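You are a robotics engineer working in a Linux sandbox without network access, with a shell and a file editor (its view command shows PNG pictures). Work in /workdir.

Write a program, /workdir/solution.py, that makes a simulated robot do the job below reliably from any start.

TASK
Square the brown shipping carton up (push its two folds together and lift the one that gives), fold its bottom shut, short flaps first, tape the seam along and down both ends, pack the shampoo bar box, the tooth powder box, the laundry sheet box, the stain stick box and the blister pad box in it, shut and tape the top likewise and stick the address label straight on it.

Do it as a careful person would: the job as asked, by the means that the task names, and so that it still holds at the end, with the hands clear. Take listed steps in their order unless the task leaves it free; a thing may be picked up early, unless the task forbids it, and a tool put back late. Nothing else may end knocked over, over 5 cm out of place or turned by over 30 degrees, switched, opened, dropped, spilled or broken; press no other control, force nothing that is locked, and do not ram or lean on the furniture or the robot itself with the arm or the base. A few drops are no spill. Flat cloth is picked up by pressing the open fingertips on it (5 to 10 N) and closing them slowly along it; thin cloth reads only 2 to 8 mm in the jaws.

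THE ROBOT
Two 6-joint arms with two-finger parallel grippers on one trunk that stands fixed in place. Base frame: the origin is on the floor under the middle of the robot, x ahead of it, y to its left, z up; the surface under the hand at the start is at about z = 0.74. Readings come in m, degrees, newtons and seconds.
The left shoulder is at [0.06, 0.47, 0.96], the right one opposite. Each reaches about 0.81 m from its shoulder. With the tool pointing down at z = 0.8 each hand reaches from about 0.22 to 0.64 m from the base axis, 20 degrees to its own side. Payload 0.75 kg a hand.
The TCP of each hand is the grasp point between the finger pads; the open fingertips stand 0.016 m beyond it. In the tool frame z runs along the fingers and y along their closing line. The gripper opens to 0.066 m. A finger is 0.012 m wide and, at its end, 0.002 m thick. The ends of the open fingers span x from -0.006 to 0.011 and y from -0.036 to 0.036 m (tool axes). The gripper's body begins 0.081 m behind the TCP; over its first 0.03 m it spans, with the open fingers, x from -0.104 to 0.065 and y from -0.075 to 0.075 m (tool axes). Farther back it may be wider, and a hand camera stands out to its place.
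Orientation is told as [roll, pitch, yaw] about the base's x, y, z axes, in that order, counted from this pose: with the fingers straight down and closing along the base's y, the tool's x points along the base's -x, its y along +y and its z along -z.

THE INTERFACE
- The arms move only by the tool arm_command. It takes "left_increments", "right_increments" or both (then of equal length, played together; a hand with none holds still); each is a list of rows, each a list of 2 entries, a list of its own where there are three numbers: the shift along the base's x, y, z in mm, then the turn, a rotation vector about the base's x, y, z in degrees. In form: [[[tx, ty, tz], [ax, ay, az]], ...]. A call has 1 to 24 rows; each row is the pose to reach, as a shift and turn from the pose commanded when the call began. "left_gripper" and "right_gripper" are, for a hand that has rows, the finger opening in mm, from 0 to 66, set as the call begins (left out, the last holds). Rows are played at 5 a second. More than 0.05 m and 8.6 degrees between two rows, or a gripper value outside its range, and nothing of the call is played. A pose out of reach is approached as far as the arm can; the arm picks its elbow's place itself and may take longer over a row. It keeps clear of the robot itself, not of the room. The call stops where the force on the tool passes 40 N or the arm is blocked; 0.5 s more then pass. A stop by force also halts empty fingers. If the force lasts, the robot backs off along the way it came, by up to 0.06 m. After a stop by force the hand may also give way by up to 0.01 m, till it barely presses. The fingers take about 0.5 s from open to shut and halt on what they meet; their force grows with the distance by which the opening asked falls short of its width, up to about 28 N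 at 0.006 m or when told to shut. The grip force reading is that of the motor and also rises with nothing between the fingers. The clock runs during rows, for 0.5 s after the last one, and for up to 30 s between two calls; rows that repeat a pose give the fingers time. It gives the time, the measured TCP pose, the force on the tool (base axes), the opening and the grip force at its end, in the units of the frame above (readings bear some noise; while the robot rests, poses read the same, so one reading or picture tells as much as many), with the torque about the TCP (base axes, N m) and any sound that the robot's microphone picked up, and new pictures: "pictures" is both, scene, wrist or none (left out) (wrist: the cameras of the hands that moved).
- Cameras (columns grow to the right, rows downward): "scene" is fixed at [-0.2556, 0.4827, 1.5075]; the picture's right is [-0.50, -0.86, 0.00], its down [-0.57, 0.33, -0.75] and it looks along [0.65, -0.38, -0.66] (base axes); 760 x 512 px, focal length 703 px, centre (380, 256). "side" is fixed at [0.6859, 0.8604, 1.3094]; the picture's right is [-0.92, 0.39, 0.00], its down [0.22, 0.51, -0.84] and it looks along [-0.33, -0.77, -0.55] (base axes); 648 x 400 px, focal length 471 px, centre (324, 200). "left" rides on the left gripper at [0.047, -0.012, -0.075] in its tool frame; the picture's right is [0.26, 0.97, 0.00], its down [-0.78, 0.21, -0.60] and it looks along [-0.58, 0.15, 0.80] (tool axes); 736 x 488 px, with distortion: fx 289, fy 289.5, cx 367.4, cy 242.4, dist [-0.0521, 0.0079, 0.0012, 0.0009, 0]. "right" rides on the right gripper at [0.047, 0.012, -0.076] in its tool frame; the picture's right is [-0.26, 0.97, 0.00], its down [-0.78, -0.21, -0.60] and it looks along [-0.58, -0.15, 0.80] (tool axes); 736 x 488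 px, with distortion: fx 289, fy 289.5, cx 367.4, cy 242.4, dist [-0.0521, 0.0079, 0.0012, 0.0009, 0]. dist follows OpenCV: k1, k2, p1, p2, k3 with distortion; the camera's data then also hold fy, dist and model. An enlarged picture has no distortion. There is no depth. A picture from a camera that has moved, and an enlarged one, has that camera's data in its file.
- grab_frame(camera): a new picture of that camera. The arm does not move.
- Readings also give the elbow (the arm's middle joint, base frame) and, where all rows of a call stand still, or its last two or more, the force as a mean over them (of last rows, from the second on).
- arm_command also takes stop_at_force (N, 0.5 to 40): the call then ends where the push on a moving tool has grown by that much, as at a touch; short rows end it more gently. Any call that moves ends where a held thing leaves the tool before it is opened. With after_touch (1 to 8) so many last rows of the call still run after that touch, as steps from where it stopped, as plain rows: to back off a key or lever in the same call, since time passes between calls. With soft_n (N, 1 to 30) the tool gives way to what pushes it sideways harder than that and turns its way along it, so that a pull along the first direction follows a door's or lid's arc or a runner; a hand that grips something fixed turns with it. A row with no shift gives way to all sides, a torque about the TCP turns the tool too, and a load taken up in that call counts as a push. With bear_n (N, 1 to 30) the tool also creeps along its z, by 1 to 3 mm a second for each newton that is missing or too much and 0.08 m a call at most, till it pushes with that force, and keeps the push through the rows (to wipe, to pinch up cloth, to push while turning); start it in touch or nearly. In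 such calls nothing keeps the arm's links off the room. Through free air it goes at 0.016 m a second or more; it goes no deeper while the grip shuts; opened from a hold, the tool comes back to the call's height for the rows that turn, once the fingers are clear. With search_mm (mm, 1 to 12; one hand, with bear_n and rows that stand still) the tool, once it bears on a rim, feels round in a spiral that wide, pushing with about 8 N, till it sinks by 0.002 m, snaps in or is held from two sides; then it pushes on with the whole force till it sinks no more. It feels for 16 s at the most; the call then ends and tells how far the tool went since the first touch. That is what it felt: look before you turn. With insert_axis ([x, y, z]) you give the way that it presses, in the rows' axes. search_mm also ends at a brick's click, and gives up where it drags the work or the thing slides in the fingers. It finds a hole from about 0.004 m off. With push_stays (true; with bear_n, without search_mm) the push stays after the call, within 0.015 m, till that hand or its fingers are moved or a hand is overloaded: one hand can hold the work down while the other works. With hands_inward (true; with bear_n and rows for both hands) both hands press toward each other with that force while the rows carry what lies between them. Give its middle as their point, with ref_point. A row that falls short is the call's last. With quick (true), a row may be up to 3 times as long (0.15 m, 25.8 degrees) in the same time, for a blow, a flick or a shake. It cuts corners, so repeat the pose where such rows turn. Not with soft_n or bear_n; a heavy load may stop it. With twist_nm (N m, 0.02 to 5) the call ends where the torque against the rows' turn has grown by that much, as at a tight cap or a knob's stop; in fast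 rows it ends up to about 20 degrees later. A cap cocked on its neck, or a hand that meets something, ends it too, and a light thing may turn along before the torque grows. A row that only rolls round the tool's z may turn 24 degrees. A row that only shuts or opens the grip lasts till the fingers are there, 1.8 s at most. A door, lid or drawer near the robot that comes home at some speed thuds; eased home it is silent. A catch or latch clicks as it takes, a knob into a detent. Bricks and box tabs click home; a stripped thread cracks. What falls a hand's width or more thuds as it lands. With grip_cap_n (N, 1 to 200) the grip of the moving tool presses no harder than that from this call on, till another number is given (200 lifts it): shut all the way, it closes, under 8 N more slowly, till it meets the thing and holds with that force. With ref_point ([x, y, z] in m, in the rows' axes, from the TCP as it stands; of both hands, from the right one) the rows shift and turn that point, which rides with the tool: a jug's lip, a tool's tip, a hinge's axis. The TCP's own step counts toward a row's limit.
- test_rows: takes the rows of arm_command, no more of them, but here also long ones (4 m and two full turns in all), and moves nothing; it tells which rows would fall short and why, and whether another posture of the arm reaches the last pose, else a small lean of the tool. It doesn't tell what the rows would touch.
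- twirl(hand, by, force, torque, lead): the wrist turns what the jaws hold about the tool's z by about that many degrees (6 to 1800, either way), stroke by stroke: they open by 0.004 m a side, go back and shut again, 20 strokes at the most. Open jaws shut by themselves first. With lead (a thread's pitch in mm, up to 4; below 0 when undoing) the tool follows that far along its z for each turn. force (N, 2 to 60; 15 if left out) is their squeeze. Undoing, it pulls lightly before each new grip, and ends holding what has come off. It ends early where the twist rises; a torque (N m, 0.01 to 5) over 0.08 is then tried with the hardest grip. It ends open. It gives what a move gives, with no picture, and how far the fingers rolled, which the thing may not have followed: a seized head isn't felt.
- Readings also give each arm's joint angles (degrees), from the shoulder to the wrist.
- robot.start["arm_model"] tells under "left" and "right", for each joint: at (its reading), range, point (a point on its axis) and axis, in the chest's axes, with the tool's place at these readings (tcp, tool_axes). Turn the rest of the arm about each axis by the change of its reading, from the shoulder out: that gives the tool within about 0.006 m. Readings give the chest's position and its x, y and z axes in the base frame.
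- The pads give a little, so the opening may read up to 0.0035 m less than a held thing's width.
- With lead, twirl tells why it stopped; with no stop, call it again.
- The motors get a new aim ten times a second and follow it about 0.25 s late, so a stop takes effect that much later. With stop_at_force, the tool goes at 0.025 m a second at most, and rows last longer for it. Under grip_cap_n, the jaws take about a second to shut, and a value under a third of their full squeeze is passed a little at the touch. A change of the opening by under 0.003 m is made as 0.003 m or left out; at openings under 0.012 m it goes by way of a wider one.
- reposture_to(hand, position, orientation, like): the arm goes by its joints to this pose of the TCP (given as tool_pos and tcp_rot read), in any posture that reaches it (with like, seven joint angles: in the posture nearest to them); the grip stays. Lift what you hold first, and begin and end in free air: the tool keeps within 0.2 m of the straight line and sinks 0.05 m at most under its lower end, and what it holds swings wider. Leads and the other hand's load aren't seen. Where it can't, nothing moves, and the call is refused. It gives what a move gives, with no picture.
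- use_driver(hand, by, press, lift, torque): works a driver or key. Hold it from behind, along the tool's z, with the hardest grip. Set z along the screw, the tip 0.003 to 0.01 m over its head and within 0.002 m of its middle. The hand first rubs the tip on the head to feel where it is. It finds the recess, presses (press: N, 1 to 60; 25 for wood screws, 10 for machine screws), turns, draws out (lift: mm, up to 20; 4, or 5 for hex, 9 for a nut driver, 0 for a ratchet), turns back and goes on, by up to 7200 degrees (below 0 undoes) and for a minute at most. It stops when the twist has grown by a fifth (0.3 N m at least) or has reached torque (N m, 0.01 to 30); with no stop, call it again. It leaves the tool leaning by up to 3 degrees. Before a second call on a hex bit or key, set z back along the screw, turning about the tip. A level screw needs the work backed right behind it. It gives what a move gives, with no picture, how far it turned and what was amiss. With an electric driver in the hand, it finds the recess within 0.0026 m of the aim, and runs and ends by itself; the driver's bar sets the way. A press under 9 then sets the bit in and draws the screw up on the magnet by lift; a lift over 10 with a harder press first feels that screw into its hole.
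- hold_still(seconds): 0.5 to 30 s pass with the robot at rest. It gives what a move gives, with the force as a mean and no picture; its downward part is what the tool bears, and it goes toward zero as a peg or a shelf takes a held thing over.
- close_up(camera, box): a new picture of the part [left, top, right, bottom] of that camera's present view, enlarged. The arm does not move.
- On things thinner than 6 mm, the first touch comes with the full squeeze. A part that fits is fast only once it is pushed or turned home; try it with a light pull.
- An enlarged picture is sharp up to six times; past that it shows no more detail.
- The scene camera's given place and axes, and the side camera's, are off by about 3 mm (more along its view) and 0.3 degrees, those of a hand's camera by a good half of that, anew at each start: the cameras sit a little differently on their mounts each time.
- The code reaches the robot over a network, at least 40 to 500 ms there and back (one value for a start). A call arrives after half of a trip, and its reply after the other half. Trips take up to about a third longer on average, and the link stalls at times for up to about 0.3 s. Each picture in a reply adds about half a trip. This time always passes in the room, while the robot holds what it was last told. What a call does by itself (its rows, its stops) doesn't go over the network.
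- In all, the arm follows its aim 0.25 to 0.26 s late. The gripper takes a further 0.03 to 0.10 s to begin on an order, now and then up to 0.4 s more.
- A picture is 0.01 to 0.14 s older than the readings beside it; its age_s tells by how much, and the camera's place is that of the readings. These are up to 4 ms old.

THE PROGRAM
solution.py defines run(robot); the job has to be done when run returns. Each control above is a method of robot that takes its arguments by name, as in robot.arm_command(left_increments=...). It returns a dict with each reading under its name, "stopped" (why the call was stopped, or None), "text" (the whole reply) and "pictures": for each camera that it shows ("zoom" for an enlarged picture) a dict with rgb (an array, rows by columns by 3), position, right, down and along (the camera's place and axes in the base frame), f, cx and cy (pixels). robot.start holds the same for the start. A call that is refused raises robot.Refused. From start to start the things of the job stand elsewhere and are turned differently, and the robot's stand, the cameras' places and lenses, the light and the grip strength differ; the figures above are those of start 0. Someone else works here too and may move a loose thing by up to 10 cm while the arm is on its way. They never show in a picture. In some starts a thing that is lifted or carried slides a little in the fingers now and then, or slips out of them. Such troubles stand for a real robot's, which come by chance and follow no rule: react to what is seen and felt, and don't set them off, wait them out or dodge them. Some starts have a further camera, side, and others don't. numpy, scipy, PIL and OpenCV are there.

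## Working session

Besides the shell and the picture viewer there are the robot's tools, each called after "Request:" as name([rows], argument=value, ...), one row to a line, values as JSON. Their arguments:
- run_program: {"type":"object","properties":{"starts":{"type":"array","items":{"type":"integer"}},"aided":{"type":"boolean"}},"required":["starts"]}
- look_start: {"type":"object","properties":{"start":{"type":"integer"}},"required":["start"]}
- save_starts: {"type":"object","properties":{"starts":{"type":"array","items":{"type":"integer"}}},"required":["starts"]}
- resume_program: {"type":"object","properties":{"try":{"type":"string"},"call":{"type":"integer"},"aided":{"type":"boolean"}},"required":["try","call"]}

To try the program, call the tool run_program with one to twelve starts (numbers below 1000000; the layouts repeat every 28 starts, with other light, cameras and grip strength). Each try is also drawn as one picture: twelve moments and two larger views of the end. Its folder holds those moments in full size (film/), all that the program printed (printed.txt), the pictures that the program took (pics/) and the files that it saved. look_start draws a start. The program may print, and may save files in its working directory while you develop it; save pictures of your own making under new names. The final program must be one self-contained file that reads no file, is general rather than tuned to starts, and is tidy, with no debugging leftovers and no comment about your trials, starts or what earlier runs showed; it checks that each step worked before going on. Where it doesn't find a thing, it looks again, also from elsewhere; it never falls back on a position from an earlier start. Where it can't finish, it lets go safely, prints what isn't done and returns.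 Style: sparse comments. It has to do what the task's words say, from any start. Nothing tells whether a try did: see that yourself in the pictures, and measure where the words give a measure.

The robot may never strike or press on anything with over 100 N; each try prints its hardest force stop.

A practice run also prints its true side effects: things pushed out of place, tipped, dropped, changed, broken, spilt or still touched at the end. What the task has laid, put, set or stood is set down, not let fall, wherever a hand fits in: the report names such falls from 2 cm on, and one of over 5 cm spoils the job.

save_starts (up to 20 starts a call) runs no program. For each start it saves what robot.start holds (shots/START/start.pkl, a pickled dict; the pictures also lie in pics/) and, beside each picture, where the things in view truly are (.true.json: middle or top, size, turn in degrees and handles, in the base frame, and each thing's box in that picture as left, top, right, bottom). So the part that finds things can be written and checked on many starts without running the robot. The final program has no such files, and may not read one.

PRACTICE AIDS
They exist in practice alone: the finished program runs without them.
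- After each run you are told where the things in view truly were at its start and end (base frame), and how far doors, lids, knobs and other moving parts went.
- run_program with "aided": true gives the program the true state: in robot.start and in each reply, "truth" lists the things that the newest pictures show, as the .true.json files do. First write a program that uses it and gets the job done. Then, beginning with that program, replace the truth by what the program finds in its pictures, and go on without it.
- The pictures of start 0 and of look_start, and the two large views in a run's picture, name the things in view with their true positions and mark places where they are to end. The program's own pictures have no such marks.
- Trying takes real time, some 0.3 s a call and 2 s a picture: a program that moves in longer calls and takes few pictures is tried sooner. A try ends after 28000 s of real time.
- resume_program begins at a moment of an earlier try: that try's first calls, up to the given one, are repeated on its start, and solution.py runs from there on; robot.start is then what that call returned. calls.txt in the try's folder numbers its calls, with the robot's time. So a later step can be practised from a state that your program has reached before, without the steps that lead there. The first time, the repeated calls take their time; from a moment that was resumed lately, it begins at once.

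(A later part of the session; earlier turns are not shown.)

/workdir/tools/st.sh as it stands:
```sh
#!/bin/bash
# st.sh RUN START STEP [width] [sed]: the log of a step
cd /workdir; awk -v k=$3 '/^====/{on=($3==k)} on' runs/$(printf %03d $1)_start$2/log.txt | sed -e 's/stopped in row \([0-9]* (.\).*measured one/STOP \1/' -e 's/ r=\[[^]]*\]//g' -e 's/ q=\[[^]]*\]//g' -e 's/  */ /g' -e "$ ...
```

```bash
cd /workdir && cat src/l_tape.py src/f_things2.py
```

```text
ROLLER = vec(0.1415, -0.0505, 0)
PINCH = vec(-0.072, -0.019, -0.002)
NOSE = vec(0.153, -0.05, -0.029)
TIPS = vec(0, 0, 0.014)
SEAM, WALL = np.arange(0.01, 0.12, 0.02), (-0.016, -0.037, -0.057)


def gun_at(roller, azimuth, pitch):
    """The gun upright, its roller at that place, drawn toward the azimuth with its handle raised by the pitch."""
    way = toward(azimuth)
    side = np.cross(Z, way)
    R = rot(side, 90 - pitch) @ np.column_stack([-Z, -way, side])
    return Pose(roller - R @ ROLLER, R)


def gun_grasp(dip, pinch=PINCH):
    R = aim(toward(0, dip), Y)
    return Pose(pinch - R @ TIPS, R)


# Lifted, the gun turns about the fingertips till it hangs nearly in line with the fingers.
HANGING = gun_grasp(6).inv()


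def find_held_gun(view, tool):
    """The gun's pose in the hand, from where the hand's camera has the handle's rounded butt and the top of the roll."""
    ball = np.array([unit(d) for d in grid(*[(-1, 0, 1)] * 3)])
    handle = (Block((-0.0875, -0.0174, 0), (0.118, 0.011, 0.025)).corners()[:, None] + 0.005 * ball).reshape(-1, 3)
    roll = np.array([vec(0.0356, 0.012, z) + 0.0478 * toward(a) for a in range(30, 151, 15) for z in (-0.024, 0.024)])
    red, orange = (cv2.resize(weights[view.colours], None, fx=1 / 3, fy=1 / 3, interpolation=cv2.INTER_AREA) for weights in (
        weigh((range(DARK), -1), ([RED], 1), ([PINK], 0.5), ([DARK], -0.1)), weigh((range(DARK), -1), ([ORANGE], 1), ([BROWN], 0.5), ([RED, PINK], 0))))
    red *= 30 / (np.sum(red > 0) + 100)
    held = lambda x: gun_grasp(x[0]).inv() @ Pose(x[1:4] / 1000).turned(Z, x[4], PINCH)

    def score(x):
        mask = np.zeros(red.shape, np.uint8)
        for k, points in ((1, roll), (2, handle)):
            cv2.fillConvexPoly(mask, cv2.convexHull(((view.project(tool @ held(x) @ points) - 1) * 16 / 3).astype(np.int32)), k, shift=4)
        return red[mask == 2].sum() + orange[mask == 1].sum() / 50 - 0.5 * np.sum(((x - (14, 0, 0, 0, 0.5)) / (20, 7, 1.5, 5, 1)) ** 2)

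    x = max(grid(range(-21, 40, 3), (-8, 0, 8), [0], (-6, 0, 6), [0.5]), key=score)
    ways = np.vstack([np.diag([1, 2, 1, 1, 0.7]), (1, 0, 0, 1.4, 0), (1, 0, 0, -1.4, 0)])
    for step in np.repeat((2, 1, 0.5), 5):
        x = max([x, *(x + step * ways), *(x - step * ways)], key=score)
    return held(x) if score(x) > 8 else None


def find_bare(view, carton):
    """Which of the six stretches of the seam's right half, and of the three down the wall, are no deeper in colour than the card beside them."""
    def bare(cell):
        spots = carton.pose @ cell @ grid(np.linspace(-0.004, 0.004, 5), (-0.038, -0.01, 0, 0.01, 0.038), [0]).reshape(5, 5, 3)
        red, _, blue = np.median(view.sample(view.logs, view.project(spots)), 0).T
        depth = red - blue
        return np.median(depth[1:4]) - depth[[0, 4]].max() < 0.18

    return np.array([bare(Pose((u, 0, TOP))) for u in SEAM] + [bare(Pose((LONG / 2 + CARD, 0, TOP + h), rot(Y, 90))) for h in WALL])


class Taping(Folding):
    def gun_lift(self, gun):
        """The hand's way from the handle up. The gun tips on its nose and turns in the jaws till it lies as it is held."""
        pinch, hang = self.grip.inv() @ TIPS, np.degrees(np.arctan2(-self.grip.R[0, 0], self.grip.R[2, 0]))

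        def tipped(s, dip, drag):
            lying = gun.moved(-drag * min(2 * s, 1) * gun.R[:, 0])
            return lying.turned(gun.R[:, 1], 66 * s, lying @ NOSE) @ gun_grasp(dip + s * (hang - dip), pinch)

        paths = [[tipped(s, dip, drag) for s in np.linspace(0, 1, 9)] for drag in (0, 0.04, 0.08, 0.12) for dip in (68, 76, 84, 92, 60, 52)]
        # On a stretched arm the joints' friction reads as a great force.
        path = max(paths, key=lambda path: min(self.right.ease(path), 8) + min(self.right.ease(path[-1:]), 17) / 3)
        return path + [self.right.drawn_in(path[-1].moved(0.08 * Z - 0.03 * gun.R[:, 0]), 22)]

    def take_gun(self):
        arm, self.grip = self.right, HANGING
        self.see_gun()
        gun, (grasp, *lift, high) = self.gun, self.gun_lift(self.gun)
        arm.point = vec(0, 0, 0)
        self.swing(right=grasp.moved(0.08 * Z), grip={"right": 60})
        self.move(right=grasp.moved(0.045 * Z), rest=1)
        self.settle(arm)
        if share_of([self.picture("right")], GUN[0].at(gun), RED, PINK, ORANGE) < 0.4:
            raise Trouble("the tape gun has been moved")
        self.move(right=grasp, speed=0.05)
        self.move(grip={"right": 0}, rest=3)
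        if not 0.012 < arm.width < 0.03:
            raise Trouble("the jaws missed the gun's handle")
        if not self.gun_place or gun.gap(self.gun_place)[0] > 0.04 and not self.gun_fell:
            self.gun_place = gun
        arm.load, arm.point, arm.cargo = [(-1.8 * Z, vec(0, 0, 0))], self.grip @ ROLLER, "gun"
        self.move(right=lift, speed=0.08)
        arm.load = [(-3.4 * Z, self.grip @ vec(0.02, 0, 0))]
        self.move(right=high, speed=0.1)

    def see_grip(self):
        """Look how the gun sits in the jaws."""
        arm = self.right
        self.move(right=arm.goal, rest=1)
        if arm.width < 0.012:
            raise Trouble("the tape gun slipped out")
        self.grip = find_held_gun(self.picture("right"), arm.pose) or self.grip

    def carry_gun(self, pose):
        """Turn the gun about its middle on the way, so that it sweeps little room."""
        middle = Pose(self.grip.p)
        start, end = self.right.goal @ middle, pose @ middle
        self.move(right=[start.blend(end, s).moved(0.04 * np.sin(np.pi * s) * Z) @ middle.inv() for s in np.linspace(0, 1, 13)[1:]])

    def put_gun(self):
        arm = self.right
        self.carry_gun(self.gun_lift(self.gun_place)[-1])
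        self.see_grip()
        grasp, *lift, _ = self.gun_lift(self.gun_place)
        self.move(right=lift[-1].moved(0.015 * Z), speed=0.1)
        self.settle(arm, within=0.002)
        arm.load = [(-1.8 * Z, vec(0, 0, 0))]
        self.move(right=lift[-1].moved(-0.001 * Z), speed=0.03)
        self.move(right=[pose.moved(-0.001 * Z) for pose in lift[::-1]], speed=0.08)
        arm.load = []
        self.move(right=grasp.moved(0.001 * Z), speed=0.04)
        self.move(grip={"right": 60}, rest=2)
        self.gun, self.gun_fell, arm.cargo = self.gun_place, False, None
        self.move(right=grasp.moved(0.08 * Z))

    def unwind(self, spots, heard=None):
        """Take the roller to one spot after the other till tape is heard to come off the roll."""
        heard = self.rips if heard is None else heard
        for pose in spots:
            self.move(right=pose, speed=0.04)
            if self.rips > heard:
                break

    def roller_at(self, along, across, up, pitch=30, nod=0):
        """The hand that has the roller at this place over the seam, once the gun has given way in the jaws by `nod`."""
        return gun_at(self.carton.pose @ vec(along, across, TOP + up), self.carton.yaw, pitch) @ (self.grip @ Pose((0, 0, 0)).turned(Z, nod, PINCH)).inv()

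    def tape_seam(self, bare):
        at = lambda along, across=0.0, up=0.011: self.roller_at(along, across, up, nod=4)
        self.move(right=[at(0.02, 0, 0.08), at(-0.01, 0, 0.04)])
        self.settle(self.right, within=0.002)
        self.move(right=at(-0.01), speed=0.04, push={"right": -5 * Z})
        for u, wanted in zip(SEAM, bare):
            self.unwind([at(u), at(u + 0.003, 0, 0.007), at(u - 0.005, 0.012, 0.007), at(u, -0.012, 0.005)][:4 if wanted else 1])
        self.move(right=at(0.112, 0, 0.04), push={"right": 0}, speed=0.06)

    def tape_wall(self, rise):
        arm, way, feeder = self.right, self.carton.pose.R[:, 0], [FEEDER.at(self.label)]
        pitch = next((pitch for pitch in range(14, 24, 2) if arm.room(self.roller_at(0.14, 0, -0.068, pitch), 0.02, feeder)[0] > 0.008), 24)
        at = lambda out, across, up: self.roller_at(LONG / 2 + out, across, up + rise, pitch)
        self.move(right=[self.roller_at(0.16, 0, 0.03), at(0.04, 0, WALL[0]), at(0.026, 0, WALL[0])], speed=0.07)
        self.settle(arm, within=0.002)
        heard = self.rips
        self.move(right=at(0.016, 0, WALL[0]), push={"right": -6.5 * way}, speed=0.04)
        for h in WALL:
            self.unwind([at(0.016, 0, h), at(0.013, 0, h - 0.006), at(0.011, 0.008, h + 0.003), at(0.011, -0.008, h - 0.003)], heard)
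            heard = self.rips
        self.move(right=at(0.016, 0, WALL[-1] - 0.007), speed=0.04)
        self.move(right=arm.goal.moved(0.02 * way), push={"right": 0}, speed=0.04)
        self.move(right=self.roller_at(0.19, 0, 0.05), speed=0.08)

    def see_tape(self):
        self.see_carton(flaps=(8, 2, 8, 2))
        return find_bare(self.picture("right"), self.carton) | (self.carton.upper.min() < 75)

    def tape_half(self):
        """Lay a strip from the middle of the seam to its right end and down the wall, or mend the one that is there."""
        if self.carton.upper.min() < 75:
            self.shut_long()
        bare = np.ones(9, bool) if self.left.push.any() else self.see_tape()
        if not bare.any():
            return
        if not self.left.push.any():
            self.hold_seam()
        self.take_gun()
        self.carry_gun(self.roller_at(0.08, 0, 0.09))
        self.see_grip()
        self.right.point = self.grip @ ROLLER
        if bare[:6].any():
            self.tape_seam(bare)
        # A roller that met the wall too high has run onto the top, and one that met it too low has left a gap.
        self.tape_wall(0 if bare[:6].any() else -0.007 if bare[7:].any() else 0.007)
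        self.leave_seam()
        self.put_gun()
        if self.see_tape().any():
            raise Trouble("the tape has a gap")
class Carton:
    """The opened carton. Its x runs along the long walls, its z toward the upper flaps. Flap angles count inward."""

    def __init__(self, pose, corner=90.0, upper=OPEN, lower=OPEN):
        self.pose, self.corner, self.upper, self.lower, self.yaw = pose, corner, vec(*upper), vec(*lower), pose.yaw

    @property
    def standing(self):
        return self.pose.R[2, 2] > 0.9

    def but(self, **changes):
        return Carton(**{"pose": self.pose, "corner": self.corner, "upper": self.upper, "lower": self.lower, **changes})

    def hinge(self, k, end=1):
        """A flap's crease: x along it, y out of the carton, z along the unfolded flap."""
        sin, cos = sincos(self.corner)
        side = 1 if k in (RIGHT, BACK) else -1
        if k in (FRONT, BACK):
            p, out = side * SHORT / 2 * vec(cos, sin, 0) + end * HALF_LONG * Z, side * Y
        else:
            p, out = side * LONG / 2 * X + end * HALF_SHORT * Z, side * vec(sin, -cos, 0)
        return self.pose @ Pose(p, np.column_stack([end * out[1] * X - end * out[0] * Y, out, end * Z]))

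    def flap(self, k, angle):
        return self.hinge(k) @ Pose((0, 0, 0), rot(X, angle))

    def blocks(self):
        plates = []
        for k, (length, half) in enumerate(((LONG, HALF_LONG), (SHORT, HALF_SHORT)) * 2):
            plates.append(Block((0, CARD / 2, -half), (length + CARD, CARD, 2 * half)).at(self.hinge(k)))
            for end, angle in ((1, self.upper[k]), (-1, self.lower[k])):
                plates.append(Block((0, 0, FLAP / 2), (length - 0.005, CARD, FLAP)).at(self.hinge(k, end) @ Pose((0, CARD / 2, 0), rot(X, angle))))
        return plates

    def hull(self):
        corners = self.pose.inv() @ np.vstack([b.corners() for b in self.blocks()])
        return Block((corners.min(0) + corners.max(0)) / 2, np.ptp(corners, axis=0)).at(self.pose)

    def resting(self):
        return self.but(pose=self.pose.moved((TABLE - min(b.corners()[:, 2].min() for b in self.blocks())) * Z))


def find_carton(views, guess, skew=3.0, flaps=4.0, others=()):
    """Fit the carton's place, its corner and its upper flaps, which may be off by about `skew` and `flaps` degrees."""
    def fitted(start):
        make = lambda x: start.but(pose=nudged(start.pose, x), corner=start.corner + x[3], upper=start.upper + x[4:]).resting()
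        fit = Fit(views, lambda x: make(x).blocks(), np.r_[30, 30, 15, skew, np.zeros(4) + flaps], CARDBOARD, 25, 0.015)
        fit.carton = make(fit.x)
        return fit

    def tries():
        yield from map(fitted, (guess, *others))
        if guess.standing:
            yield from (fitted(guess.but(upper=upper)) for upper in STAGES if np.abs(guess.upper - upper).max() > 15)
        blocks = guess.resting().blocks()
        points = Outline(blocks, CARDBOARD, 0.04).points(blocks) - guess.pose.p
        shifts = grid(*[np.arange(-0.135, 0.14, 0.015)] * 2, [0])
        turns = np.arange(-50, 51, 10)
        scores = [sum(CARDBOARD[v.kinds_at(shifts[:, None] + guess.pose.p + points @ rot(Z, turn).T)].sum(1) for v in views) for turn in turns]
        k, n = np.unravel_index(np.argmax(scores), np.shape(scores))
        yield fitted(guess.but(pose=guess.pose.moved(shifts[n]).turned(Z, turns[k])))

    fit = best_of(tries(), 0.6, 60)
    return fit and fit.carton
```

```bash
cd /workdir && cat src/f_things.py src/c_cam.py; cat tools/strip.py
```

```text
LONG, SHORT, CARD = 0.24, 0.17, 0.0035
HALF_LONG, HALF_SHORT, FLAP, HALF = 0.051, 0.047, 0.086, 0.1366
TOP = HALF_LONG + CARD
FRONT, RIGHT, BACK, LEFT = range(4)
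STAGES = OPEN, SHORT_IN, LONG_IN, SPRUNG, SHUT = (0, 0, 0, 0), (0, 56, 0, 56), (30, 80, 30, 80), (52, 87, 52, 87), (90, 90, 90, 90)
FLAT = Block((0, 0, 0.0062), (LONG + SHORT + 0.002, 2 * HALF - 0.002, 0.0085))
BOXES = {"shampoo bar": (GREEN, (0.07, 0.05, 0.034)), "tooth powder": (TEAL, (0.07, 0.045, 0.036)), "laundry sheet": (BLUE, (0.1, 0.052, 0.03)),
         "stain stick": (YELLOW, (0.095, 0.034, 0.032)), "blister pad": (PINK, (0.08, 0.048, 0.026))}
GUN_LEVEL, LABEL_LEVEL = TABLE + 0.029, TABLE + 0.075
GUN = [Block((-0.0885, -0.016, 0.003), (0.13, 0.02, 0.032)), Block(level(0.1227, -0.026, 0.003, -44.6), (0.075, 0.004, 0.048))]
GUN += [Block(level(0.0356, 0.012, 0.003, a), (0.101, 0.02, 0.046)) for a in np.arange(0, 180, 22.5)]
GUN_HULL = [Block((-0.0885, -0.016, 0), (0.13, 0.024, 0.044)), Block((0.0356, 0, 0), (0.1, 0.12, 0.058)), Block((0.12, -0.028, 0), (0.07, 0.07, 0.058))]
LABEL = Block((0, 0, 0), (0.114, 0.076, 0.0004))
FEEDER = Block((0.026, 0, -0.038), (0.118, 0.12, 0.075))
CARDBOARD = weigh(([BROWN], 1), ([ORANGE], 0.8), ([BARE, WHITE], -1), ([GREEN, TEAL, BLUE, PINK], -0.7))
GUN_COLOURS = weigh(([RED, ORANGE], 1), ([PINK], 0.5), ([BARE, WHITE], -1), ([BROWN], -0.7))


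def nudged(pose, x):
    return Pose(pose.p + vec(x[0], x[1], 0) / 1000, rot(Z, x[2]) @ pose.R)


def place(views, blocks, weights, guess, reach=25, spacing=0.01):
    """Slide and turn a thing on the table till it fits the pictures."""
    fit = Fit(views, lambda x: [b.at(nudged(guess, x)) for b in blocks], vec(40, 40, 25), weights, reach, spacing)
    fit.pose = nudged(guess, fit.x)
    return fit


def best_of(fits, share=0.5, support=12):
    """The first of the fits that is plainly right, else the best one that will do."""
    best = None
    for fit in fits:
        if fit.share > share and fit.support >= support and fit.doubt[:2].max() < 9 and (not best or fit.share > best.share):
            best = fit
            if fit.share > 0.85:
                break
    return best


def kinds_over(views, block):
    return np.array([v.kinds_at(block.pose @ (grid(*[np.linspace(-0.48, 0.48, 6)] * 3) * block.size)) for v in views])


def share_of(views, block, *colours):
    """How much of the block shows these colours, where it is in sight."""
    kinds = kinds_over(views, block)
    return np.isin(kinds, colours).sum() / (np.sum(kinds < DARK) + 10)


def find_flat(views):
    """The flat carton's middle, its x toward the fold that gives. That is the end farther from the slots of the upper face."""
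    places = Plan.search(Plan.evidence(views, CARDBOARD, TABLE + 0.01), [FLAT], np.arange(-150, 30, 5))
    fit = best_of(place(views, [FLAT], CARDBOARD, level(x, y, TABLE, yaw), 40, 0.015) for x, y, yaw in places)
    if fit:
        def slots(pose):
            dips = []
            for v in views:
                spots = pose @ grid(-0.035 + np.linspace(-0.012, 0.012, 25), np.r_[-0.12:-0.06:8j, 0.06:0.12:8j], [0.012]).reshape(25, -1, 3)
                light, card = v.sample(v.logs[..., 0], v.project(spots)), (v.kinds_at(spots) == BROWN)[[0, 1, -2, -1]].all(0)
                dips += list((np.median(light, 0) - light.min(0))[card])
            return np.median(dips) if len(dips) > 3 else np.nan

        other = fit.pose.turned(Z, 180)
        return other if slots(other) > 1.5 * slots(fit.pose) + 0.05 else fit.pose


def find_box(views, name, near=None):
    """A box as it lies: a block whose x is the longer side of its footprint."""
    colour, (a, b, c) = BOXES[name]
    weights = weigh(([colour], 1), ([WHITE], 0.7 if colour == BLUE else 0.3), ([BARE], -1), ([BROWN], -0.7))
    if colour == BLUE:
        weights[PINK] = 0.6

    def fitted(size, guess):
        fit = place(views, [Block((0, 0, 0), size)], weights, guess, 15, 0.006)
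        fit.block, fit.share = Block(fit.pose, size), fit.share - 0.08 * (size[2] != c)
        fit.share *= share_of(views, fit.block, colour) > 0.08 and np.mean(kinds_over(views, fit.block) < DARK, 1).max() > 0.5
        return fit

    def tries():
        if near:
            yield fitted(near.size, near.pose)
        for size in ((a, b, c), (a, c, b), (b, c, a)):
            z = TABLE + max(c, size[2] / 2)
            own = cv2.GaussianBlur(Plan.evidence(views, weigh((range(DARK), -0.01), ([colour], 1)), z), (0, 0), 5)
            own = cv2.dilate(own, cv2.getStructuringElement(cv2.MORPH_ELLIPSE, (35, 35))) if colour == BLUE else own
            evidence = np.where(own > 0.25 * own.max(), Plan.evidence(views, weights, z), np.float32(-1))
            for x, y, yaw in Plan.search(evidence, [Block((0, 0, 0), size)], np.arange(0, 180, 15), 2 if size[2] == c else 1):
                yield fitted(size, level(x, y, TABLE + size[2] / 2, yaw))

    fit = best_of(tries())
    return fit and fit.block


def find_gun(views, near=None):
    def fitted(guess):
        fit = place(views, GUN, GUN_COLOURS, guess)
        fit.share *= share_of(views, GUN[0].at(fit.pose), RED) > 0.5
        return fit

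    def tries():
        if near:
            yield fitted(near)
        for x, y, yaw in Plan.search(Plan.evidence(views, GUN_COLOURS, GUN_LEVEL + 0.015), GUN, np.arange(-180, 180, 10), 3):
            yield fitted(level(x, y, GUN_LEVEL, yaw))

    fit = best_of(tries(), 0.45, 20)
    return fit and fit.pose


def find_label(views, near=None):
    """The label's middle, its x pointing from the free end into the dark blue feeder."""
    feeder = [DARK, BLUE]

    def fitted(guess):
        steep = [v for v in views if v.steepness(guess.p) > 0.4] or views
        fit = place(steep, [LABEL], weigh(([WHITE], 1), (feeder, -1), ([BARE], -0.7)), guess, 15, 0.006)
        rim = np.vstack([grid(np.linspace(-0.015, 0.07, 8), (-0.05, 0.05), [0]), grid([0.072], np.linspace(-0.04, 0.04, 8), [0])])
        around = np.concatenate([v.kinds_at(fit.pose @ rim) for v in steep])
        fit.share *= np.isin(around, feeder).sum() > 0.7 * np.sum(around != UNSEEN)
        return fit

    def tries():
        if near:
            yield fitted(near)
        evidence = Plan.evidence(views, weigh((range(DARK), 0.2), ([WHITE], 1), (feeder, -1)), LABEL_LEVEL)
        for x, y, yaw in Plan.search(evidence, [LABEL], np.arange(-180, 180, 10), 4, FEEDER):
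            yield fitted(level(x, y, LABEL_LEVEL, yaw))

    fit = best_of(tries(), 0.55)
    return fit and fit.pose


def find_table(views, least):
    """A frame on the table's front edge whose x points onto the table, and how far the table runs to the left of it."""
    spots = Plan.spots(TABLE)
    plans = [(v.sample(v.logs, v.project(spots)), v.kinds_at(spots) == BARE) for v in views]

    def rims(axis, way):
        onward = lambda chart, cells: np.roll(chart, -way * cells, axis)
        return sum(np.clip(np.linalg.norm(onward(logs, 1) - onward(logs, -1), axis=2) - 0.06, 0, 0.25)
                   * onward(bare, 2) * onward(bare, 5) * (onward(logs[..., 1], -2) > 3.6) for logs, bare in plans)

    front, line = rims(0, 1), grid([0], np.arange(-0.55, 0.55, 0.008), [0])
    edge = max((level(x, 0, TABLE, yaw) for x in np.arange(0.14, 0.4, 0.004) for yaw in range(-12, 13)), key=lambda e: Plan.read(front, e @ line).sum())
    ys = np.arange(min(least, 0.75), 0.78, 0.004)
    ends = np.median(Plan.read(cv2.dilate(rims(1, -1), np.ones((1, 5))), edge @ grid(np.arange(0.02, 0.45, 0.008), ys, [0])).reshape(-1, len(ys)), 0)
    return edge, ys[ends.argmax()] if ends.max() > 0.05 else ys[-1]
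BARE, WHITE, BROWN, ORANGE, RED, YELLOW, GREEN, TEAL, BLUE, PINK, DARK, UNSEEN = range(12)
TABLE_COLOUR = vec(204, 188, 157)


def hue_chart():
    """The colour class by log(red / green) and log(blue / green), counted from the bare table's."""
    lines = [((0, 0), (0.015, -0.07)), ((-0.05, 0.12), (-0.1, 0.17)), ((0.15, -0.22), (0.22, -0.56)), ((0.33, -0.7), (0.45, -2.9)),
             ((0.75, -0.1), (1.4, -1.1)), ((0.04, -0.4), (0.12, -2.9)), ((-0.24, -0.07), (-1, -0.85)), ((-0.32, 0.13), (-1.9, 0.1)),
             ((-0.24, 0.3), (-1.2, 0.7)), ((0.2, 0.18), (0.5, 0.3))]
    tree = cKDTree(np.vstack([np.linspace(a, b, 60) for a, b in lines]))
    return (tree.query(grid(np.arange(-200, 200), np.arange(-300, 100)) / 100)[1] // 60).astype(np.uint8).reshape(400, 400)


HUES = hue_chart()


def weigh(*pairs):
    """Per colour class: how much it speaks for a thing or against it."""
    weights = np.zeros(12, np.float32)
    for kinds, weight in pairs:
        weights[np.array(kinds)] = weight
    return weights


class View:
    """A picture without distortion, with its camera."""

    def __init__(self, picture, name):
        self.name, self.rgb = name, np.asarray(picture["rgb"])
        self.told = Pose(picture["position"], Rotation.from_matrix(np.column_stack([picture[k] for k in ("right", "down", "along")])).as_matrix())
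        self.f, self.c = vec(picture["f"], picture.get("fy", picture["f"])), vec(picture["cx"], picture["cy"])
        self.size = vec(self.rgb.shape[1], self.rgb.shape[0])
        self.pose, self.slack, self.table, self.hidden = self.told, 5, TABLE_COLOUR, []
        if np.any(picture.get("dist")):
            K = np.array([[self.f[0], 0, self.c[0]], [0, self.f[1], self.c[1]], [0, 0, 1]])
            self.rgb = cv2.undistort(self.rgb, K, np.array(picture["dist"], float))

    def depth(self, points):
        return (points - self.pose.p) @ self.pose.R[:, 2]

    def steepness(self, points):
        d = self.pose.p - points
        return np.maximum(d[..., 2], 0) / np.linalg.norm(d, axis=-1)

    def project(self, points, pose=None):
        pose = pose or self.pose
        p = (np.asarray(points, float) - pose.p) @ pose.R
        return np.clip(p[..., :2] / np.maximum(p[..., 2:], 1e-4), -9, 9) * self.f + self.c

    def sample(self, image, pixels, outside=0, how=cv2.INTER_LINEAR):
        px = np.asarray(pixels, np.float32)
        flat = px.reshape(-1, px.shape[-2], 2)
        got = cv2.remap(image, flat[..., 0], flat[..., 1], how, borderMode=cv2.BORDER_CONSTANT, borderValue=outside)
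        return got.reshape(px.shape[:-1] + image.shape[2:])

    def kinds_at(self, points):
        return self.sample(self.kinds, self.project(points), UNSEEN, cv2.INTER_NEAREST)

    @cached_property
    def logs(self):
        return np.log(cv2.GaussianBlur(self.rgb.astype(np.float32), (0, 0), 0.6) + 4)

    @cached_property
    def colours(self):
        f = self.logs - np.log(self.table + 4).astype(np.float32)
        a, b = (np.clip(100 * (f[..., k] - f[..., 1]) + zero + 0.5, 0, 399).astype(int) for k, zero in ((0, 200), (2, 300)))
        kinds = HUES[a, b]
        dimmest = vec(-0.85, -0.7, -1.2, -1.2, -1.2, -1.1, -1.3, -1.1, -0.85, -1.1)
        return np.where(f.max(2) < dimmest[kinds], np.uint8(DARK), kinds)

    @cached_property
    def kinds(self):
        kinds = self.colours.copy()
        for points in self.hidden:
            cv2.fillConvexPoly(kinds, cv2.convexHull(self.project(points).astype(np.int32)), UNSEEN)
        return kinds


def table_colour(views):
    """The commonest pale colour on the table's plane."""
    spots = grid(np.arange(0.3, 0.66, 0.01), np.arange(-0.6, 0.6, 0.01), [TABLE])
    f = np.vstack([v.sample(v.logs, v.project(spots)) for v in views])
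    hue = f[:, [0, 2]] - f[:, 1:2]
    if np.sum(f[:, 1] > np.log(254)) > 0.1 * np.sum(f[:, 1] > 4.5):
        return 1.5 * TABLE_COLOUR
    pale = (f[:, 1] > 4.5) & (np.abs(hue - (0.07, -0.19)) < (0.11, 0.12)).all(1)
    if pale.sum() < 30:
        return views[0].table
    f, hue = f[pale], hue[pale]
    crowd = cKDTree(hue).query_ball_point(hue[::7], 0.02, return_length=True)
    return np.exp(np.median(f[np.abs(hue - hue[::7][crowd.argmax()]).max(1) < 0.03], 0)) - 4
"""strip.py RUN STEPS [STARTS]: the unfolded seam after the steps"""
import sys; A=sys.argv[1:]
__name__='x'; exec(open('/workdir/tools/cases.py').read())
def unfold(views,C,each=False):
    ys=np.arange(-0.05,0.05,0.001); W=LONG/2+CARD
    faces=[(grid([-W],np.arange(-TOP,TOP,0.001),ys)[:,[0,2,1]],-X),(grid(np.arange(-W,W,0.001),ys,[TOP]),Z),(grid([W],np.arange(TOP,-TOP,-0.001),ys)[:,[0,2,1]],X)]
    out=[]
    for pts,n in faces:
        P_=(C.pose@pts).reshape(-1,len(ys),3); mid=P_.mean((0,1)); n=C.pose.R@n
        def worth(v):
            d=v.pose.p-mid; return (unit(d)@n)*v.f[0]/norm(d)*np.mean(v.kinds_at(P_)<DARK)**2
        v=max(views,key=worth); out.append(v.sample(v.rgb,v.project(P_))); out.append(np.full((2,len(ys),3),255,np.uint8))
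    return np.vstack(out).transpose(1,0,2)[...,::-1].copy()
if __name__=='x':
    rows=[]; steps=list(map(int,A[1].split(',')))
    for s in (A[2:] or ['*']):
        last={}
        for c in cases([(int(A[0]),s)],'find_carton'):
            if c['step'] in steps: last[c['tag'].split('#')[0],c['step']]=c
        for (tag,step),c in last.items():
            V=c['views'](); C=find_carton(V,*c['a'],**c['k']) or c['want']
            im=unfold(V,C); cv2.putText(im,'%s s%d'%(tag[4:],step),(2,12),0,0.45,(255,255,255),1)
            for k in range(-6,7): cv2.line(im,(111+123+20*k,96),(111+123+20*k,100),(255,255,255))
            for k in range(1,6):
                for x in (109-20*k,360+20*k): cv2.line(im,(x,96),(x,100),(255,255,255))
            rows.append(np.pad(im,((0,3),(0,6),(0,0))))
    tile(rows,len(steps) if len(steps)<4 else 4)
```

```bash
cd /workdir && python tools/strip.py 68 8,10,21,23 911920 388059 827613 869392 249364 54817 470874
```

```text
(no output)
```

View /workdir/view/m.png

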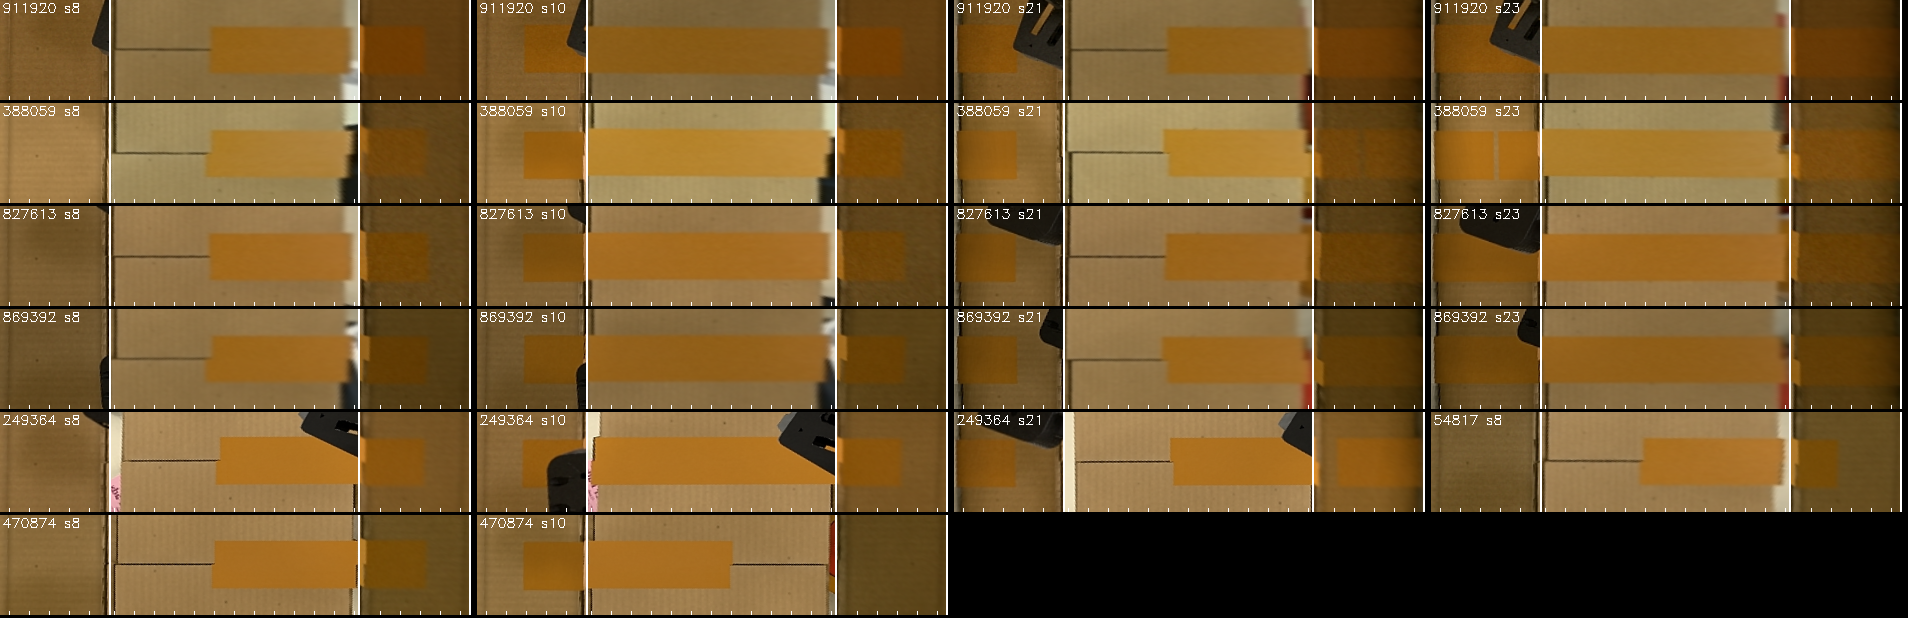

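```bash
cd /workdir && tools/st.sh 68 54817 8 200 's/#.*held=/held=/; s/# .*||/||/; s/# .*//' | grep -v "see_carton\|put_gun\|take_gun\|leave_seam\|hold_seam\|back_off\|open_free\|see_gun" | sed -n 1,95p
```

```text
==== [127] 8 tape the bottom's first half t=195 rt=754
 see find_gun [522, -177, 769]/6
[140] tape_half:10 | r [399 -238 1160] d=[-1.7 -0.5 -2.6] F=[11 2 0] w=21.7 
[141] see_grip:3 | r [399 -238 1159] d=[-2.1 -0.5 -3.0] F=[10 2 -1] w=21.7 
 see find_held_gun [-27, 20, 85]/178
[143] tape_seam:2 | r [402 -151 1112] d=[-0.7 -1.4 -3.3] F=[1 0 -1] w=21.7 
[144] tape_seam:3 | r [404 -148 1115] d=[0.9 0.8 -0.4] F=[-9 -4 -7] w=21.7 
[145] tape_seam:4 | r [403 -148 1093] d=[-0.1 1.4 6.7] F=[2 0 6] w=21.8 || heard: rip
[146] tape_seam:6 | r [402 -167 1089] d=[-0.8 2.0 3.2] F=[10 5 2] w=22.0 || heard: rip
[147] tape_seam:6 | r [403 -188 1090] d=[-0.7 1.7 3.4] F=[11 4 2] w=22.0 || heard: rip
[148] tape_seam:6 | r [403 -207 1089] d=[-0.7 2.1 2.9] F=[11 4 2] w=22.0 || heard: rip
[149] tape_seam:6 | r [404 -227 1089] d=[-0.4 2.0 2.6] F=[10 4 2] w=22.0 || heard: rip
[150] tape_seam:6 | r [404 -247 1090] d=[0.1 2.6 3.3] F=[9 3 2] w=22.0 || heard: rip
[151] tape_seam:6 | r [404 -267 1090] d=[-0.1 2.6 3.5] F=[10 2 1] w=22.0 || heard: rip
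[152] tape_seam:7 | r [404 -273 1114] d=[-0.3 -1.4 -1.3] F=[2 1 -9] w=21.7 
[153] tape_wall:4 | r [407 -337 1001] d=[1.4 1.0 -0.7] F=[9 -3 -7] w=21.7 
[154] tape_wall:7 | r [405 -324 1002] d=[-0.4 4.2 -0.0] F=[10 -6 -7] w=21.9 
[155] tape_wall:9 | r [405 -324 1002] d=[-0.4 4.3 0.1] F=[10 -6 -8] w=21.9 
[156] tape_wall:9 | r [405 -320 996] d=[-0.4 4.7 -0.4] F=[0 -4 -1] w=22.4 
[157] tape_wall:9 | r [411 -317 1004] d=[-2.5 6.0 -1.3] F=[-9 -3 -4] w=22.8 
[158] tape_wall:9 | r [398 -317 999] d=[0.2 5.8 0.5] F=[11 -3 -7] w=22.8 
[159] tape_wall:9 | r [404 -318 981] d=[-1.9 9.9 0.2] F=[-7 0 -2] w=22.8 
[160] tape_wall:9 | r [404 -317 976] d=[-1.0 7.8 0.5] F=[2 -2 -1] w=22.8 
[161] tape_wall:9 | r [411 -317 983] d=[-2.0 6.2 -1.5] F=[-8 -3 -4] w=22.8 
[162] tape_wall:9 | r [397 -318 978] d=[-0.2 5.7 -0.4] F=[10 -4 -8] w=22.8 
[163] tape_wall:9 | r [403 -318 962] d=[-2.3 9.9 0.7] F=[-8 1 -2] w=22.8 
[164] tape_wall:9 | r [405 -317 956] d=[-0.5 8.0 0.5] F=[1 -3 -1] w=22.8 
[165] tape_wall:9 | r [411 -316 963] d=[-2.0 6.7 -1.3] F=[-8 -2 -3] w=22.8 
[166] tape_wall:9 | r [397 -317 958] d=[-0.6 6.3 0.2] F=[9 -4 -7] w=22.8 
[167] tape_wall:11 | r [403 -318 954] d=[-2.9 10.3 -0.0] F=[-8 1 -3] w=22.8 
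[168] tape_wall:12 | r [406 -347 953] d=[0.8 0.8 -0.6] F=[-8 1 -3] w=22.8 || heard: snap
[169] tape_wall:13 | r [404 -350 1123] d=[-1.7 -0.3 -1.4] F=[2 0 -8] w=22.8 
 wall rips 0
[173] see_grip:3 | r [455 -202 1052] d=[-2.3 0.4 -2.3] F=[-10 -7 -8] w=21.7 
 see find_held_gun [-12, 20, 89]/176
 see find_carton [398, 27, 877]/-89 corner 91 flaps [90, 90, 91, 90]
NOTE tape ######...
!!!! [187] tape the bottom's first half: the tape has a gap
==== [187] 8 recover t=286 rt=1179
 see find_carton [399, 27, 877]/-89 corner 91 flaps [89, 90, 93, 90]
==== [197] 8 tape the bottom's first half t=293 rt=1207
 see find_carton [399, 27, 877]/-89 corner 91 flaps [90, 90, 92, 90]
 tape ######...
 see find_gun [520, -176, 769]/5
[219] tape_half:10 | r [400 -235 1161] d=[-0.6 -1.0 -1.5] F=[11 2 0] w=21.7 
[220] see_grip:3 | r [400 -235 1161] d=[-0.9 -0.9 -1.4] F=[10 2 -2] w=21.7 
 see find_held_gun [-28, 19, 85]/-179
[222] tape_wall:4 | r [406 -336 995] d=[0.7 -0.3 -0.0] F=[9 -2 -7] w=21.7 
[223] tape_wall:7 | r [403 -322 994] d=[-1.5 3.7 -0.7] F=[10 -5 -7] w=22.6 || heard: rip
[224] tape_wall:9 | r [403 -322 994] d=[-1.4 3.8 -0.6] F=[9 -6 -7] w=22.4 
[225] tape_wall:9 | r [404 -321 974] d=[-0.8 4.6 -0.1] F=[1 -4 0] w=22.4 
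[226] tape_wall:9 | r [404 -319 967] d=[-0.6 3.0 -0.9] F=[1 -5 -1] w=22.6 
[227] tape_wall:9 | r [410 -318 974] d=[-2.4 2.4 -2.6] F=[-8 -5 -5] w=22.8 
[228] tape_wall:9 | r [398 -318 970] d=[0.9 2.2 -0.9] F=[10 -6 -8] w=22.8 
[229] tape_wall:9 | r [403 -319 954] d=[-2.3 6.7 0.4] F=[-7 -1 -2] w=22.8 
[230] tape_wall:9 | r [404 -318 948] d=[-0.7 4.2 -0.0] F=[0 -5 0] w=22.8 
[231] tape_wall:9 | r [411 -317 956] d=[-1.8 3.1 -1.3] F=[-8 -4 -4] w=22.8 
[232] tape_wall:9 | r [398 -318 951] d=[0.7 2.7 -0.3] F=[10 -5 -8] w=22.8 
[233] tape_wall:11 | r [403 -318 947] d=[-1.5 7.4 0.3] F=[-8 -2 -2] w=22.8 
[234] tape_wall:12 | r [406 -346 946] d=[1.1 -0.3 -0.3] F=[-7 2 -1] w=22.8 
[235] tape_wall:13 | r [404 -348 1122] d=[-0.9 -1.0 -2.4] F=[1 0 -8] w=22.8 
 wall rips 1
[239] see_grip:3 | r [447 -208 1053] d=[-2.0 0.3 -1.0] F=[-9 -6 -8] w=21.7 
 see find_held_gun [-15, 20, 89]/177
 see find_carton [399, 28, 877]/-89 corner 91 flaps [90, 90, 92, 90]
NOTE tape ######.#.
!!!! [253] tape the bottom's first half: the tape has a gap
==== [253] 8 recover t=373 rt=1523
 see find_carton [398, 28, 877]/-89 corner 91 flaps [89, 91, 93, 91]
==== [263] 8 tape the bottom's first half t=380 rt=1542
 see find_carton [398, 27, 877]/-89 corner 91 flaps [89, 91, 93, 91]
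 tape ######.#.
 see find_gun [521, -177, 769]/5
!!!! [283] tape the bottom's first half: the arms were stopped: STOP 10 (r
==== [283] 8 recover t=405 rt=1619
 see find_carton [399, 29, 877]/-89 corner 91 flaps [90, 90, 93, 90]
==== [293] 8 tape the bottom's first half t=414 rt=1647
 see find_carton [399, 28, 877]/-89 corner 91 flaps [90, 90, 93, 90]
 tape ######.#.
 see find_gun [494, -218, 769]/14
[315] tape_half:10 | r [400 -235 1156] d=[-2.5 -2.3 -6.3] F=[11 2 -1] w=21.7 
[316] see_grip:3 | r [400 -235 1156] d=[-2.6 -2.3 -6.2] F=[11 2 0] w=21.7 
 see find_held_gun [-26, 19, 83]/180
[318] tape_wall:4 | r [404 -333 990] d=[-1.3 -0.6 -4.4] F=[9 -2 -7] w=21.7 
[319] tape_wall:5 | r [404 -331 995] d=[-0.7 0.8 0.2] F=[0 0 -8] w=21.7 
[320] tape_wall:7 | r [404 -318 994] d=[-1.3 4.1 -0.9] F=[9 -6 -8] w=22.6 || heard: rip
[321] tape_wall:9 | r [404 -318 994] d=[-1.3 4.2 -0.7] F=[7 -5 -7] w=22.4 
[322] tape_wall:9 | r [404 -317 972] d=[-0.8 4.7 -1.0] F=[1 -4 -1] w=22.6 
[323] tape_wall:9 | r [404 -315 966] d=[-0.6 3.5 -1.3] F=[2 -6 -1] w=22.8 
[324] tape_wall:9 | r [411 -314 973] d=[-1.7 2.6 -3.8] F=[-8 -4 -4] w=22.8 
[325] tape_wall:9 | r [399 -315 968] d=[1.9 2.0 -2.9] F=[10 -5 -8] w=22.8 
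[326] tape_wall:9 | r [403 -316 951] d=[-2.4 6.1 -2.7] F=[-7 -1 -2] w=22.8 
[327] tape_wall:9 | r [405 -315 945] d=[-0.3 4.0 -2.4] F=[0 -5 -1] w=22.8 
[328] tape_wall:9 | r [411 -314 953] d=[-1.6 2.4 -3.2] F=[-5 -4 -7] w=22.8 
[329] tape_wall:9 | r [397 -315 947] d=[-0.1 2.3 -3.1] F=[9 -4 -8] w=22.8 
```

```bash
cd /workdir && for d in runs/068_start* runs/06[4-7]_start*; do echo "$(basename $d): $(awk '/^====/{step=$3} /see held|see find_held_gun/{g=$3" "$4" "$5" "$6} /tape_wall:4/{n=0; gg=g} /tape_wall:9/{n++} /wall rips/{printf "s%s %s rips=%s n=%d | ", step, gg, $3, n}' $d/log.txt | sed -e 's/, / /g; s/ true//g' | cut -c1-330)"; done | grep -v ': $' | cut -c1-330
```

```text
068_start175041: s8 [-3 19 90]/166  rips=0 n=12 | s8 [4 19 88]/45  rips=1 n=10 | 
068_start249364: s8 [-8 17 90]/-178  rips=1 n=10 | s8 [-8 17 90]/-178  rips=1 n=9 | s8 [-7 17 91]/-177  rips=1 n=11 | s8 [-9 17 89]/-178  rips=1 n=12 | s8 [-8 17 89]/-178  rips=1 n=10 | s10 [-9 16 90]/-171  rips=2 n=8 | s21 [-8 17 90]/-178  rips=0 n=12 | s21 [-8 17 91]/-178  rips=1 n=12 | s21 [-9 17 88]/-176  rips=3 n=7 | s21 [-
068_start388059: s8 [-19 17 88]/179  rips=1 n=10 | s8 [-20 18 87]/178  rips=1 n=10 | s10 [-18 17 85]/179  rips=2 n=7 | s21 [-19 17 85]/179  rips=1 n=12 | s23 [-19 16 86]/-179  rips=0 n=12 | s23 [-20 17 85]/179  rips=3 n=5 | s23 [-20 17 85]/179  rips=3 n=3 | s23 [-21 17 86]/179  rips=3 n=5 | 
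068_start470874: s8 [-20 18 85]/178  rips=2 n=7 | 
068_start54817: s8 [-27 20 85]/178  rips=0 n=12 | s8 [-28 19 85]/-179  rips=1 n=9 | s8 [-26 19 83]/180  rips=1 n=9 | s8 [-28 19 83]/180  rips=1 n=9 | 
068_start827613: s8 [-33 17 74]/180  rips=2 n=6 | s10 [-21 18 77]/178  rips=2 n=6 | s21 [-36 19 69]/179  rips=3 n=3 | s23 [-17 17 78]/-179  rips=3 n=3 | 
068_start869392: s8 [-36 18 81]/179  rips=2 n=6 | s10 [-37 18 80]/179  rips=2 n=6 | s21 [-34 18 79]/179  rips=3 n=3 | s23 [-36 19 77]/179  rips=3 n=3 | 
068_start911920: s8 [-37 20 78]/179  rips=2 n=6 | s10 [-36 19 81]/179  rips=2 n=6 | s21 [-35 20 79]/179  rips=3 n=3 | s23 [-37 19 80]/179  rips=4 n=3 | 
```

```bash
cd /workdir && for s in 911920 249364; do tools/st.sh 68 $s 21 200 's/#.*held=/held=/; s/# .*||/||/; s/# .*//' | grep "tape_wall\|see find_held\|wall rips\|tape #" | sed -n 1,42p; done
```

```text
 see find_held_gun [-35, 20, 79]/179
[515] tape_wall:4 | r [402 -335 928] d=[1.3 -1.2 -3.8] F=[8 -1 -7] w=21.8 
[516] tape_wall:5 | r [401 -335 932] d=[0.4 -1.1 0.7] F=[-1 0 -9] w=21.8 
[517] tape_wall:7 | r [400 -324 934] d=[0.2 -0.2 2.1] F=[6 -6 -7] w=22.0 || heard: rip
[518] tape_wall:9 | r [400 -324 934] d=[0.3 -0.1 2.3] F=[6 -7 -8] w=22.0 
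[519] tape_wall:9 | r [401 -322 912] d=[0.9 1.9 1.6] F=[0 -4 0] w=22.2 || heard: rip
[520] tape_wall:9 | r [401 -322 892] d=[0.6 2.2 1.3] F=[-2 -5 0] w=22.2 || heard: snap rip
[521] tape_wall:11 | r [401 -322 885] d=[1.0 2.5 1.2] F=[-6 -4 0] w=22.2 
[522] tape_wall:12 | r [402 -345 882] d=[1.7 -1.0 -1.3] F=[-6 1 -2] w=22.2 
[523] tape_wall:13 | r [399 -354 1037] d=[-2.4 -1.2 -1.3] F=[1 1 -10] w=22.2 || heard: snap
 wall rips 3
 see find_held_gun [-28, 19, 82]/-179
 tape #########
 see find_held_gun [-8, 17, 90]/-178
[909] tape_wall:4 | r [399 -346 921] d=[0.7 -1.0 1.8] F=[6 -1 -8] w=21.7 
[910] tape_wall:5 | r [398 -345 918] d=[0.2 -0.0 -1.2] F=[1 -1 -2] w=21.7 
[911] tape_wall:7 | r [395 -326 919] d=[-2.9 9.1 -0.3] F=[5 -3 -8] w=22.6 
[912] tape_wall:9 | r [395 -326 919] d=[-2.9 9.1 -0.2] F=[4 -2 -9] w=22.6 
[913] tape_wall:9 | r [395 -324 913] d=[-2.4 7.7 0.1] F=[1 -3 0] w=22.9 
[914] tape_wall:9 | r [403 -323 921] d=[-2.6 6.2 -1.0] F=[0 -4 -10] w=22.9 
[915] tape_wall:9 | r [389 -323 917] d=[-0.8 6.7 0.5] F=[8 -4 -9] w=22.9 
[916] tape_wall:9 | r [395 -325 898] d=[-2.5 10.2 0.2] F=[-5 1 0] w=22.9 
[917] tape_wall:9 | r [396 -324 891] d=[-2.1 8.1 -1.0] F=[-1 -2 -1] w=22.9 
[918] tape_wall:9 | r [404 -324 900] d=[-1.8 5.6 -0.9] F=[-1 -3 -10] w=22.9 
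[919] tape_wall:9 | r [389 -324 895] d=[-0.1 6.3 -0.2] F=[6 -3 -9] w=22.9 
[920] tape_wall:9 | r [395 -325 878] d=[-3.2 10.2 -0.4] F=[-5 1 0] w=22.9 
[921] tape_wall:9 | r [396 -323 871] d=[-2.0 8.4 -0.8] F=[-6 -3 0] w=22.9 
[922] tape_wall:9 | r [404 -323 880] d=[-1.5 6.2 -1.2] F=[-1 -3 -10] w=22.9 
[923] tape_wall:9 | r [389 -324 875] d=[-0.5 6.4 -0.1] F=[6 -3 -12] w=22.9 
[924] tape_wall:11 | r [395 -324 872] d=[-2.4 10.5 0.3] F=[-5 1 -1] w=22.9 
[925] tape_wall:12 | r [400 -353 870] d=[1.6 1.4 -1.3] F=[-5 2 0] w=22.9 
[926] tape_wall:13 | r [399 -356 1041] d=[0.1 -0.2 -0.7] F=[2 0 -9] w=22.9 
 wall rips 0
 see find_held_gun [8, 19, 94]/9
NOTE tape ######..#
 tape ######..#
 see find_held_gun [-8, 17, 91]/-178
[979] tape_wall:4 | r [401 -343 913] d=[0.1 0.4 0.5] F=[6 -2 -8] w=22.0 
[980] tape_wall:7 | r [398 -324 914] d=[-2.6 9.0 1.4] F=[6 -3 -10] w=22.9 
[981] tape_wall:9 | r [399 -324 914] d=[-2.5 9.1 1.5] F=[1 -1 -8] w=22.9 
[982] tape_wall:9 | r [399 -324 908] d=[-2.0 6.3 0.6] F=[-1 -4 0] w=22.9 
[983] tape_wall:9 | r [409 -324 917] d=[-0.3 4.4 0.7] F=[0 -5 -10] w=22.9 
[984] tape_wall:9 | r [393 -324 912] d=[0.2 4.7 1.8] F=[7 -3 -10] w=22.9 || heard: rip
[985] tape_wall:9 | r [399 -324 894] d=[-1.8 9.4 2.2] F=[-6 2 -2] w=22.9 
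[986] tape_wall:9 | r [399 -324 887] d=[-1.7 6.3 0.8] F=[-3 -2 -1] w=22.9 
[987] tape_wall:9 | r [408 -323 895] d=[-0.8 4.5 0.2] F=[-1 -4 -9] w=22.9 
[988] tape_wall:9 | r [393 -324 891] d=[0.3 4.9 1.8] F=[7 -3 -9] w=22.9 
[989] tape_wall:9 | r [400 -324 874] d=[-1.3 9.0 1.8] F=[-5 1 -1] w=22.9 
[990] tape_wall:9 | r [401 -324 868] d=[-0.4 6.7 2.2] F=[-4 -3 -1] w=22.9 
[991] tape_wall:9 | r [408 -323 875] d=[-0.7 4.5 0.0] F=[0 -3 -10] w=22.9 
[992] tape_wall:9 | r [394 -324 871] d=[0.9 4.8 2.1] F=[7 -3 -10] w=22.9 
[993] tape_wall:11 | r [400 -324 867] d=[-0.8 8.9 2.0] F=[-6 0 -1] w=22.9 
[994] tape_wall:12 | r [403 -353 865] d=[1.7 0.2 0.2] F=[-5 2 -2] w=22.9 
[995] tape_wall:13 | r [402 -354 1043] d=[0.2 0.5 0.3] F=[1 0 -9] w=22.9 || heard: snap
 wall rips 1
```

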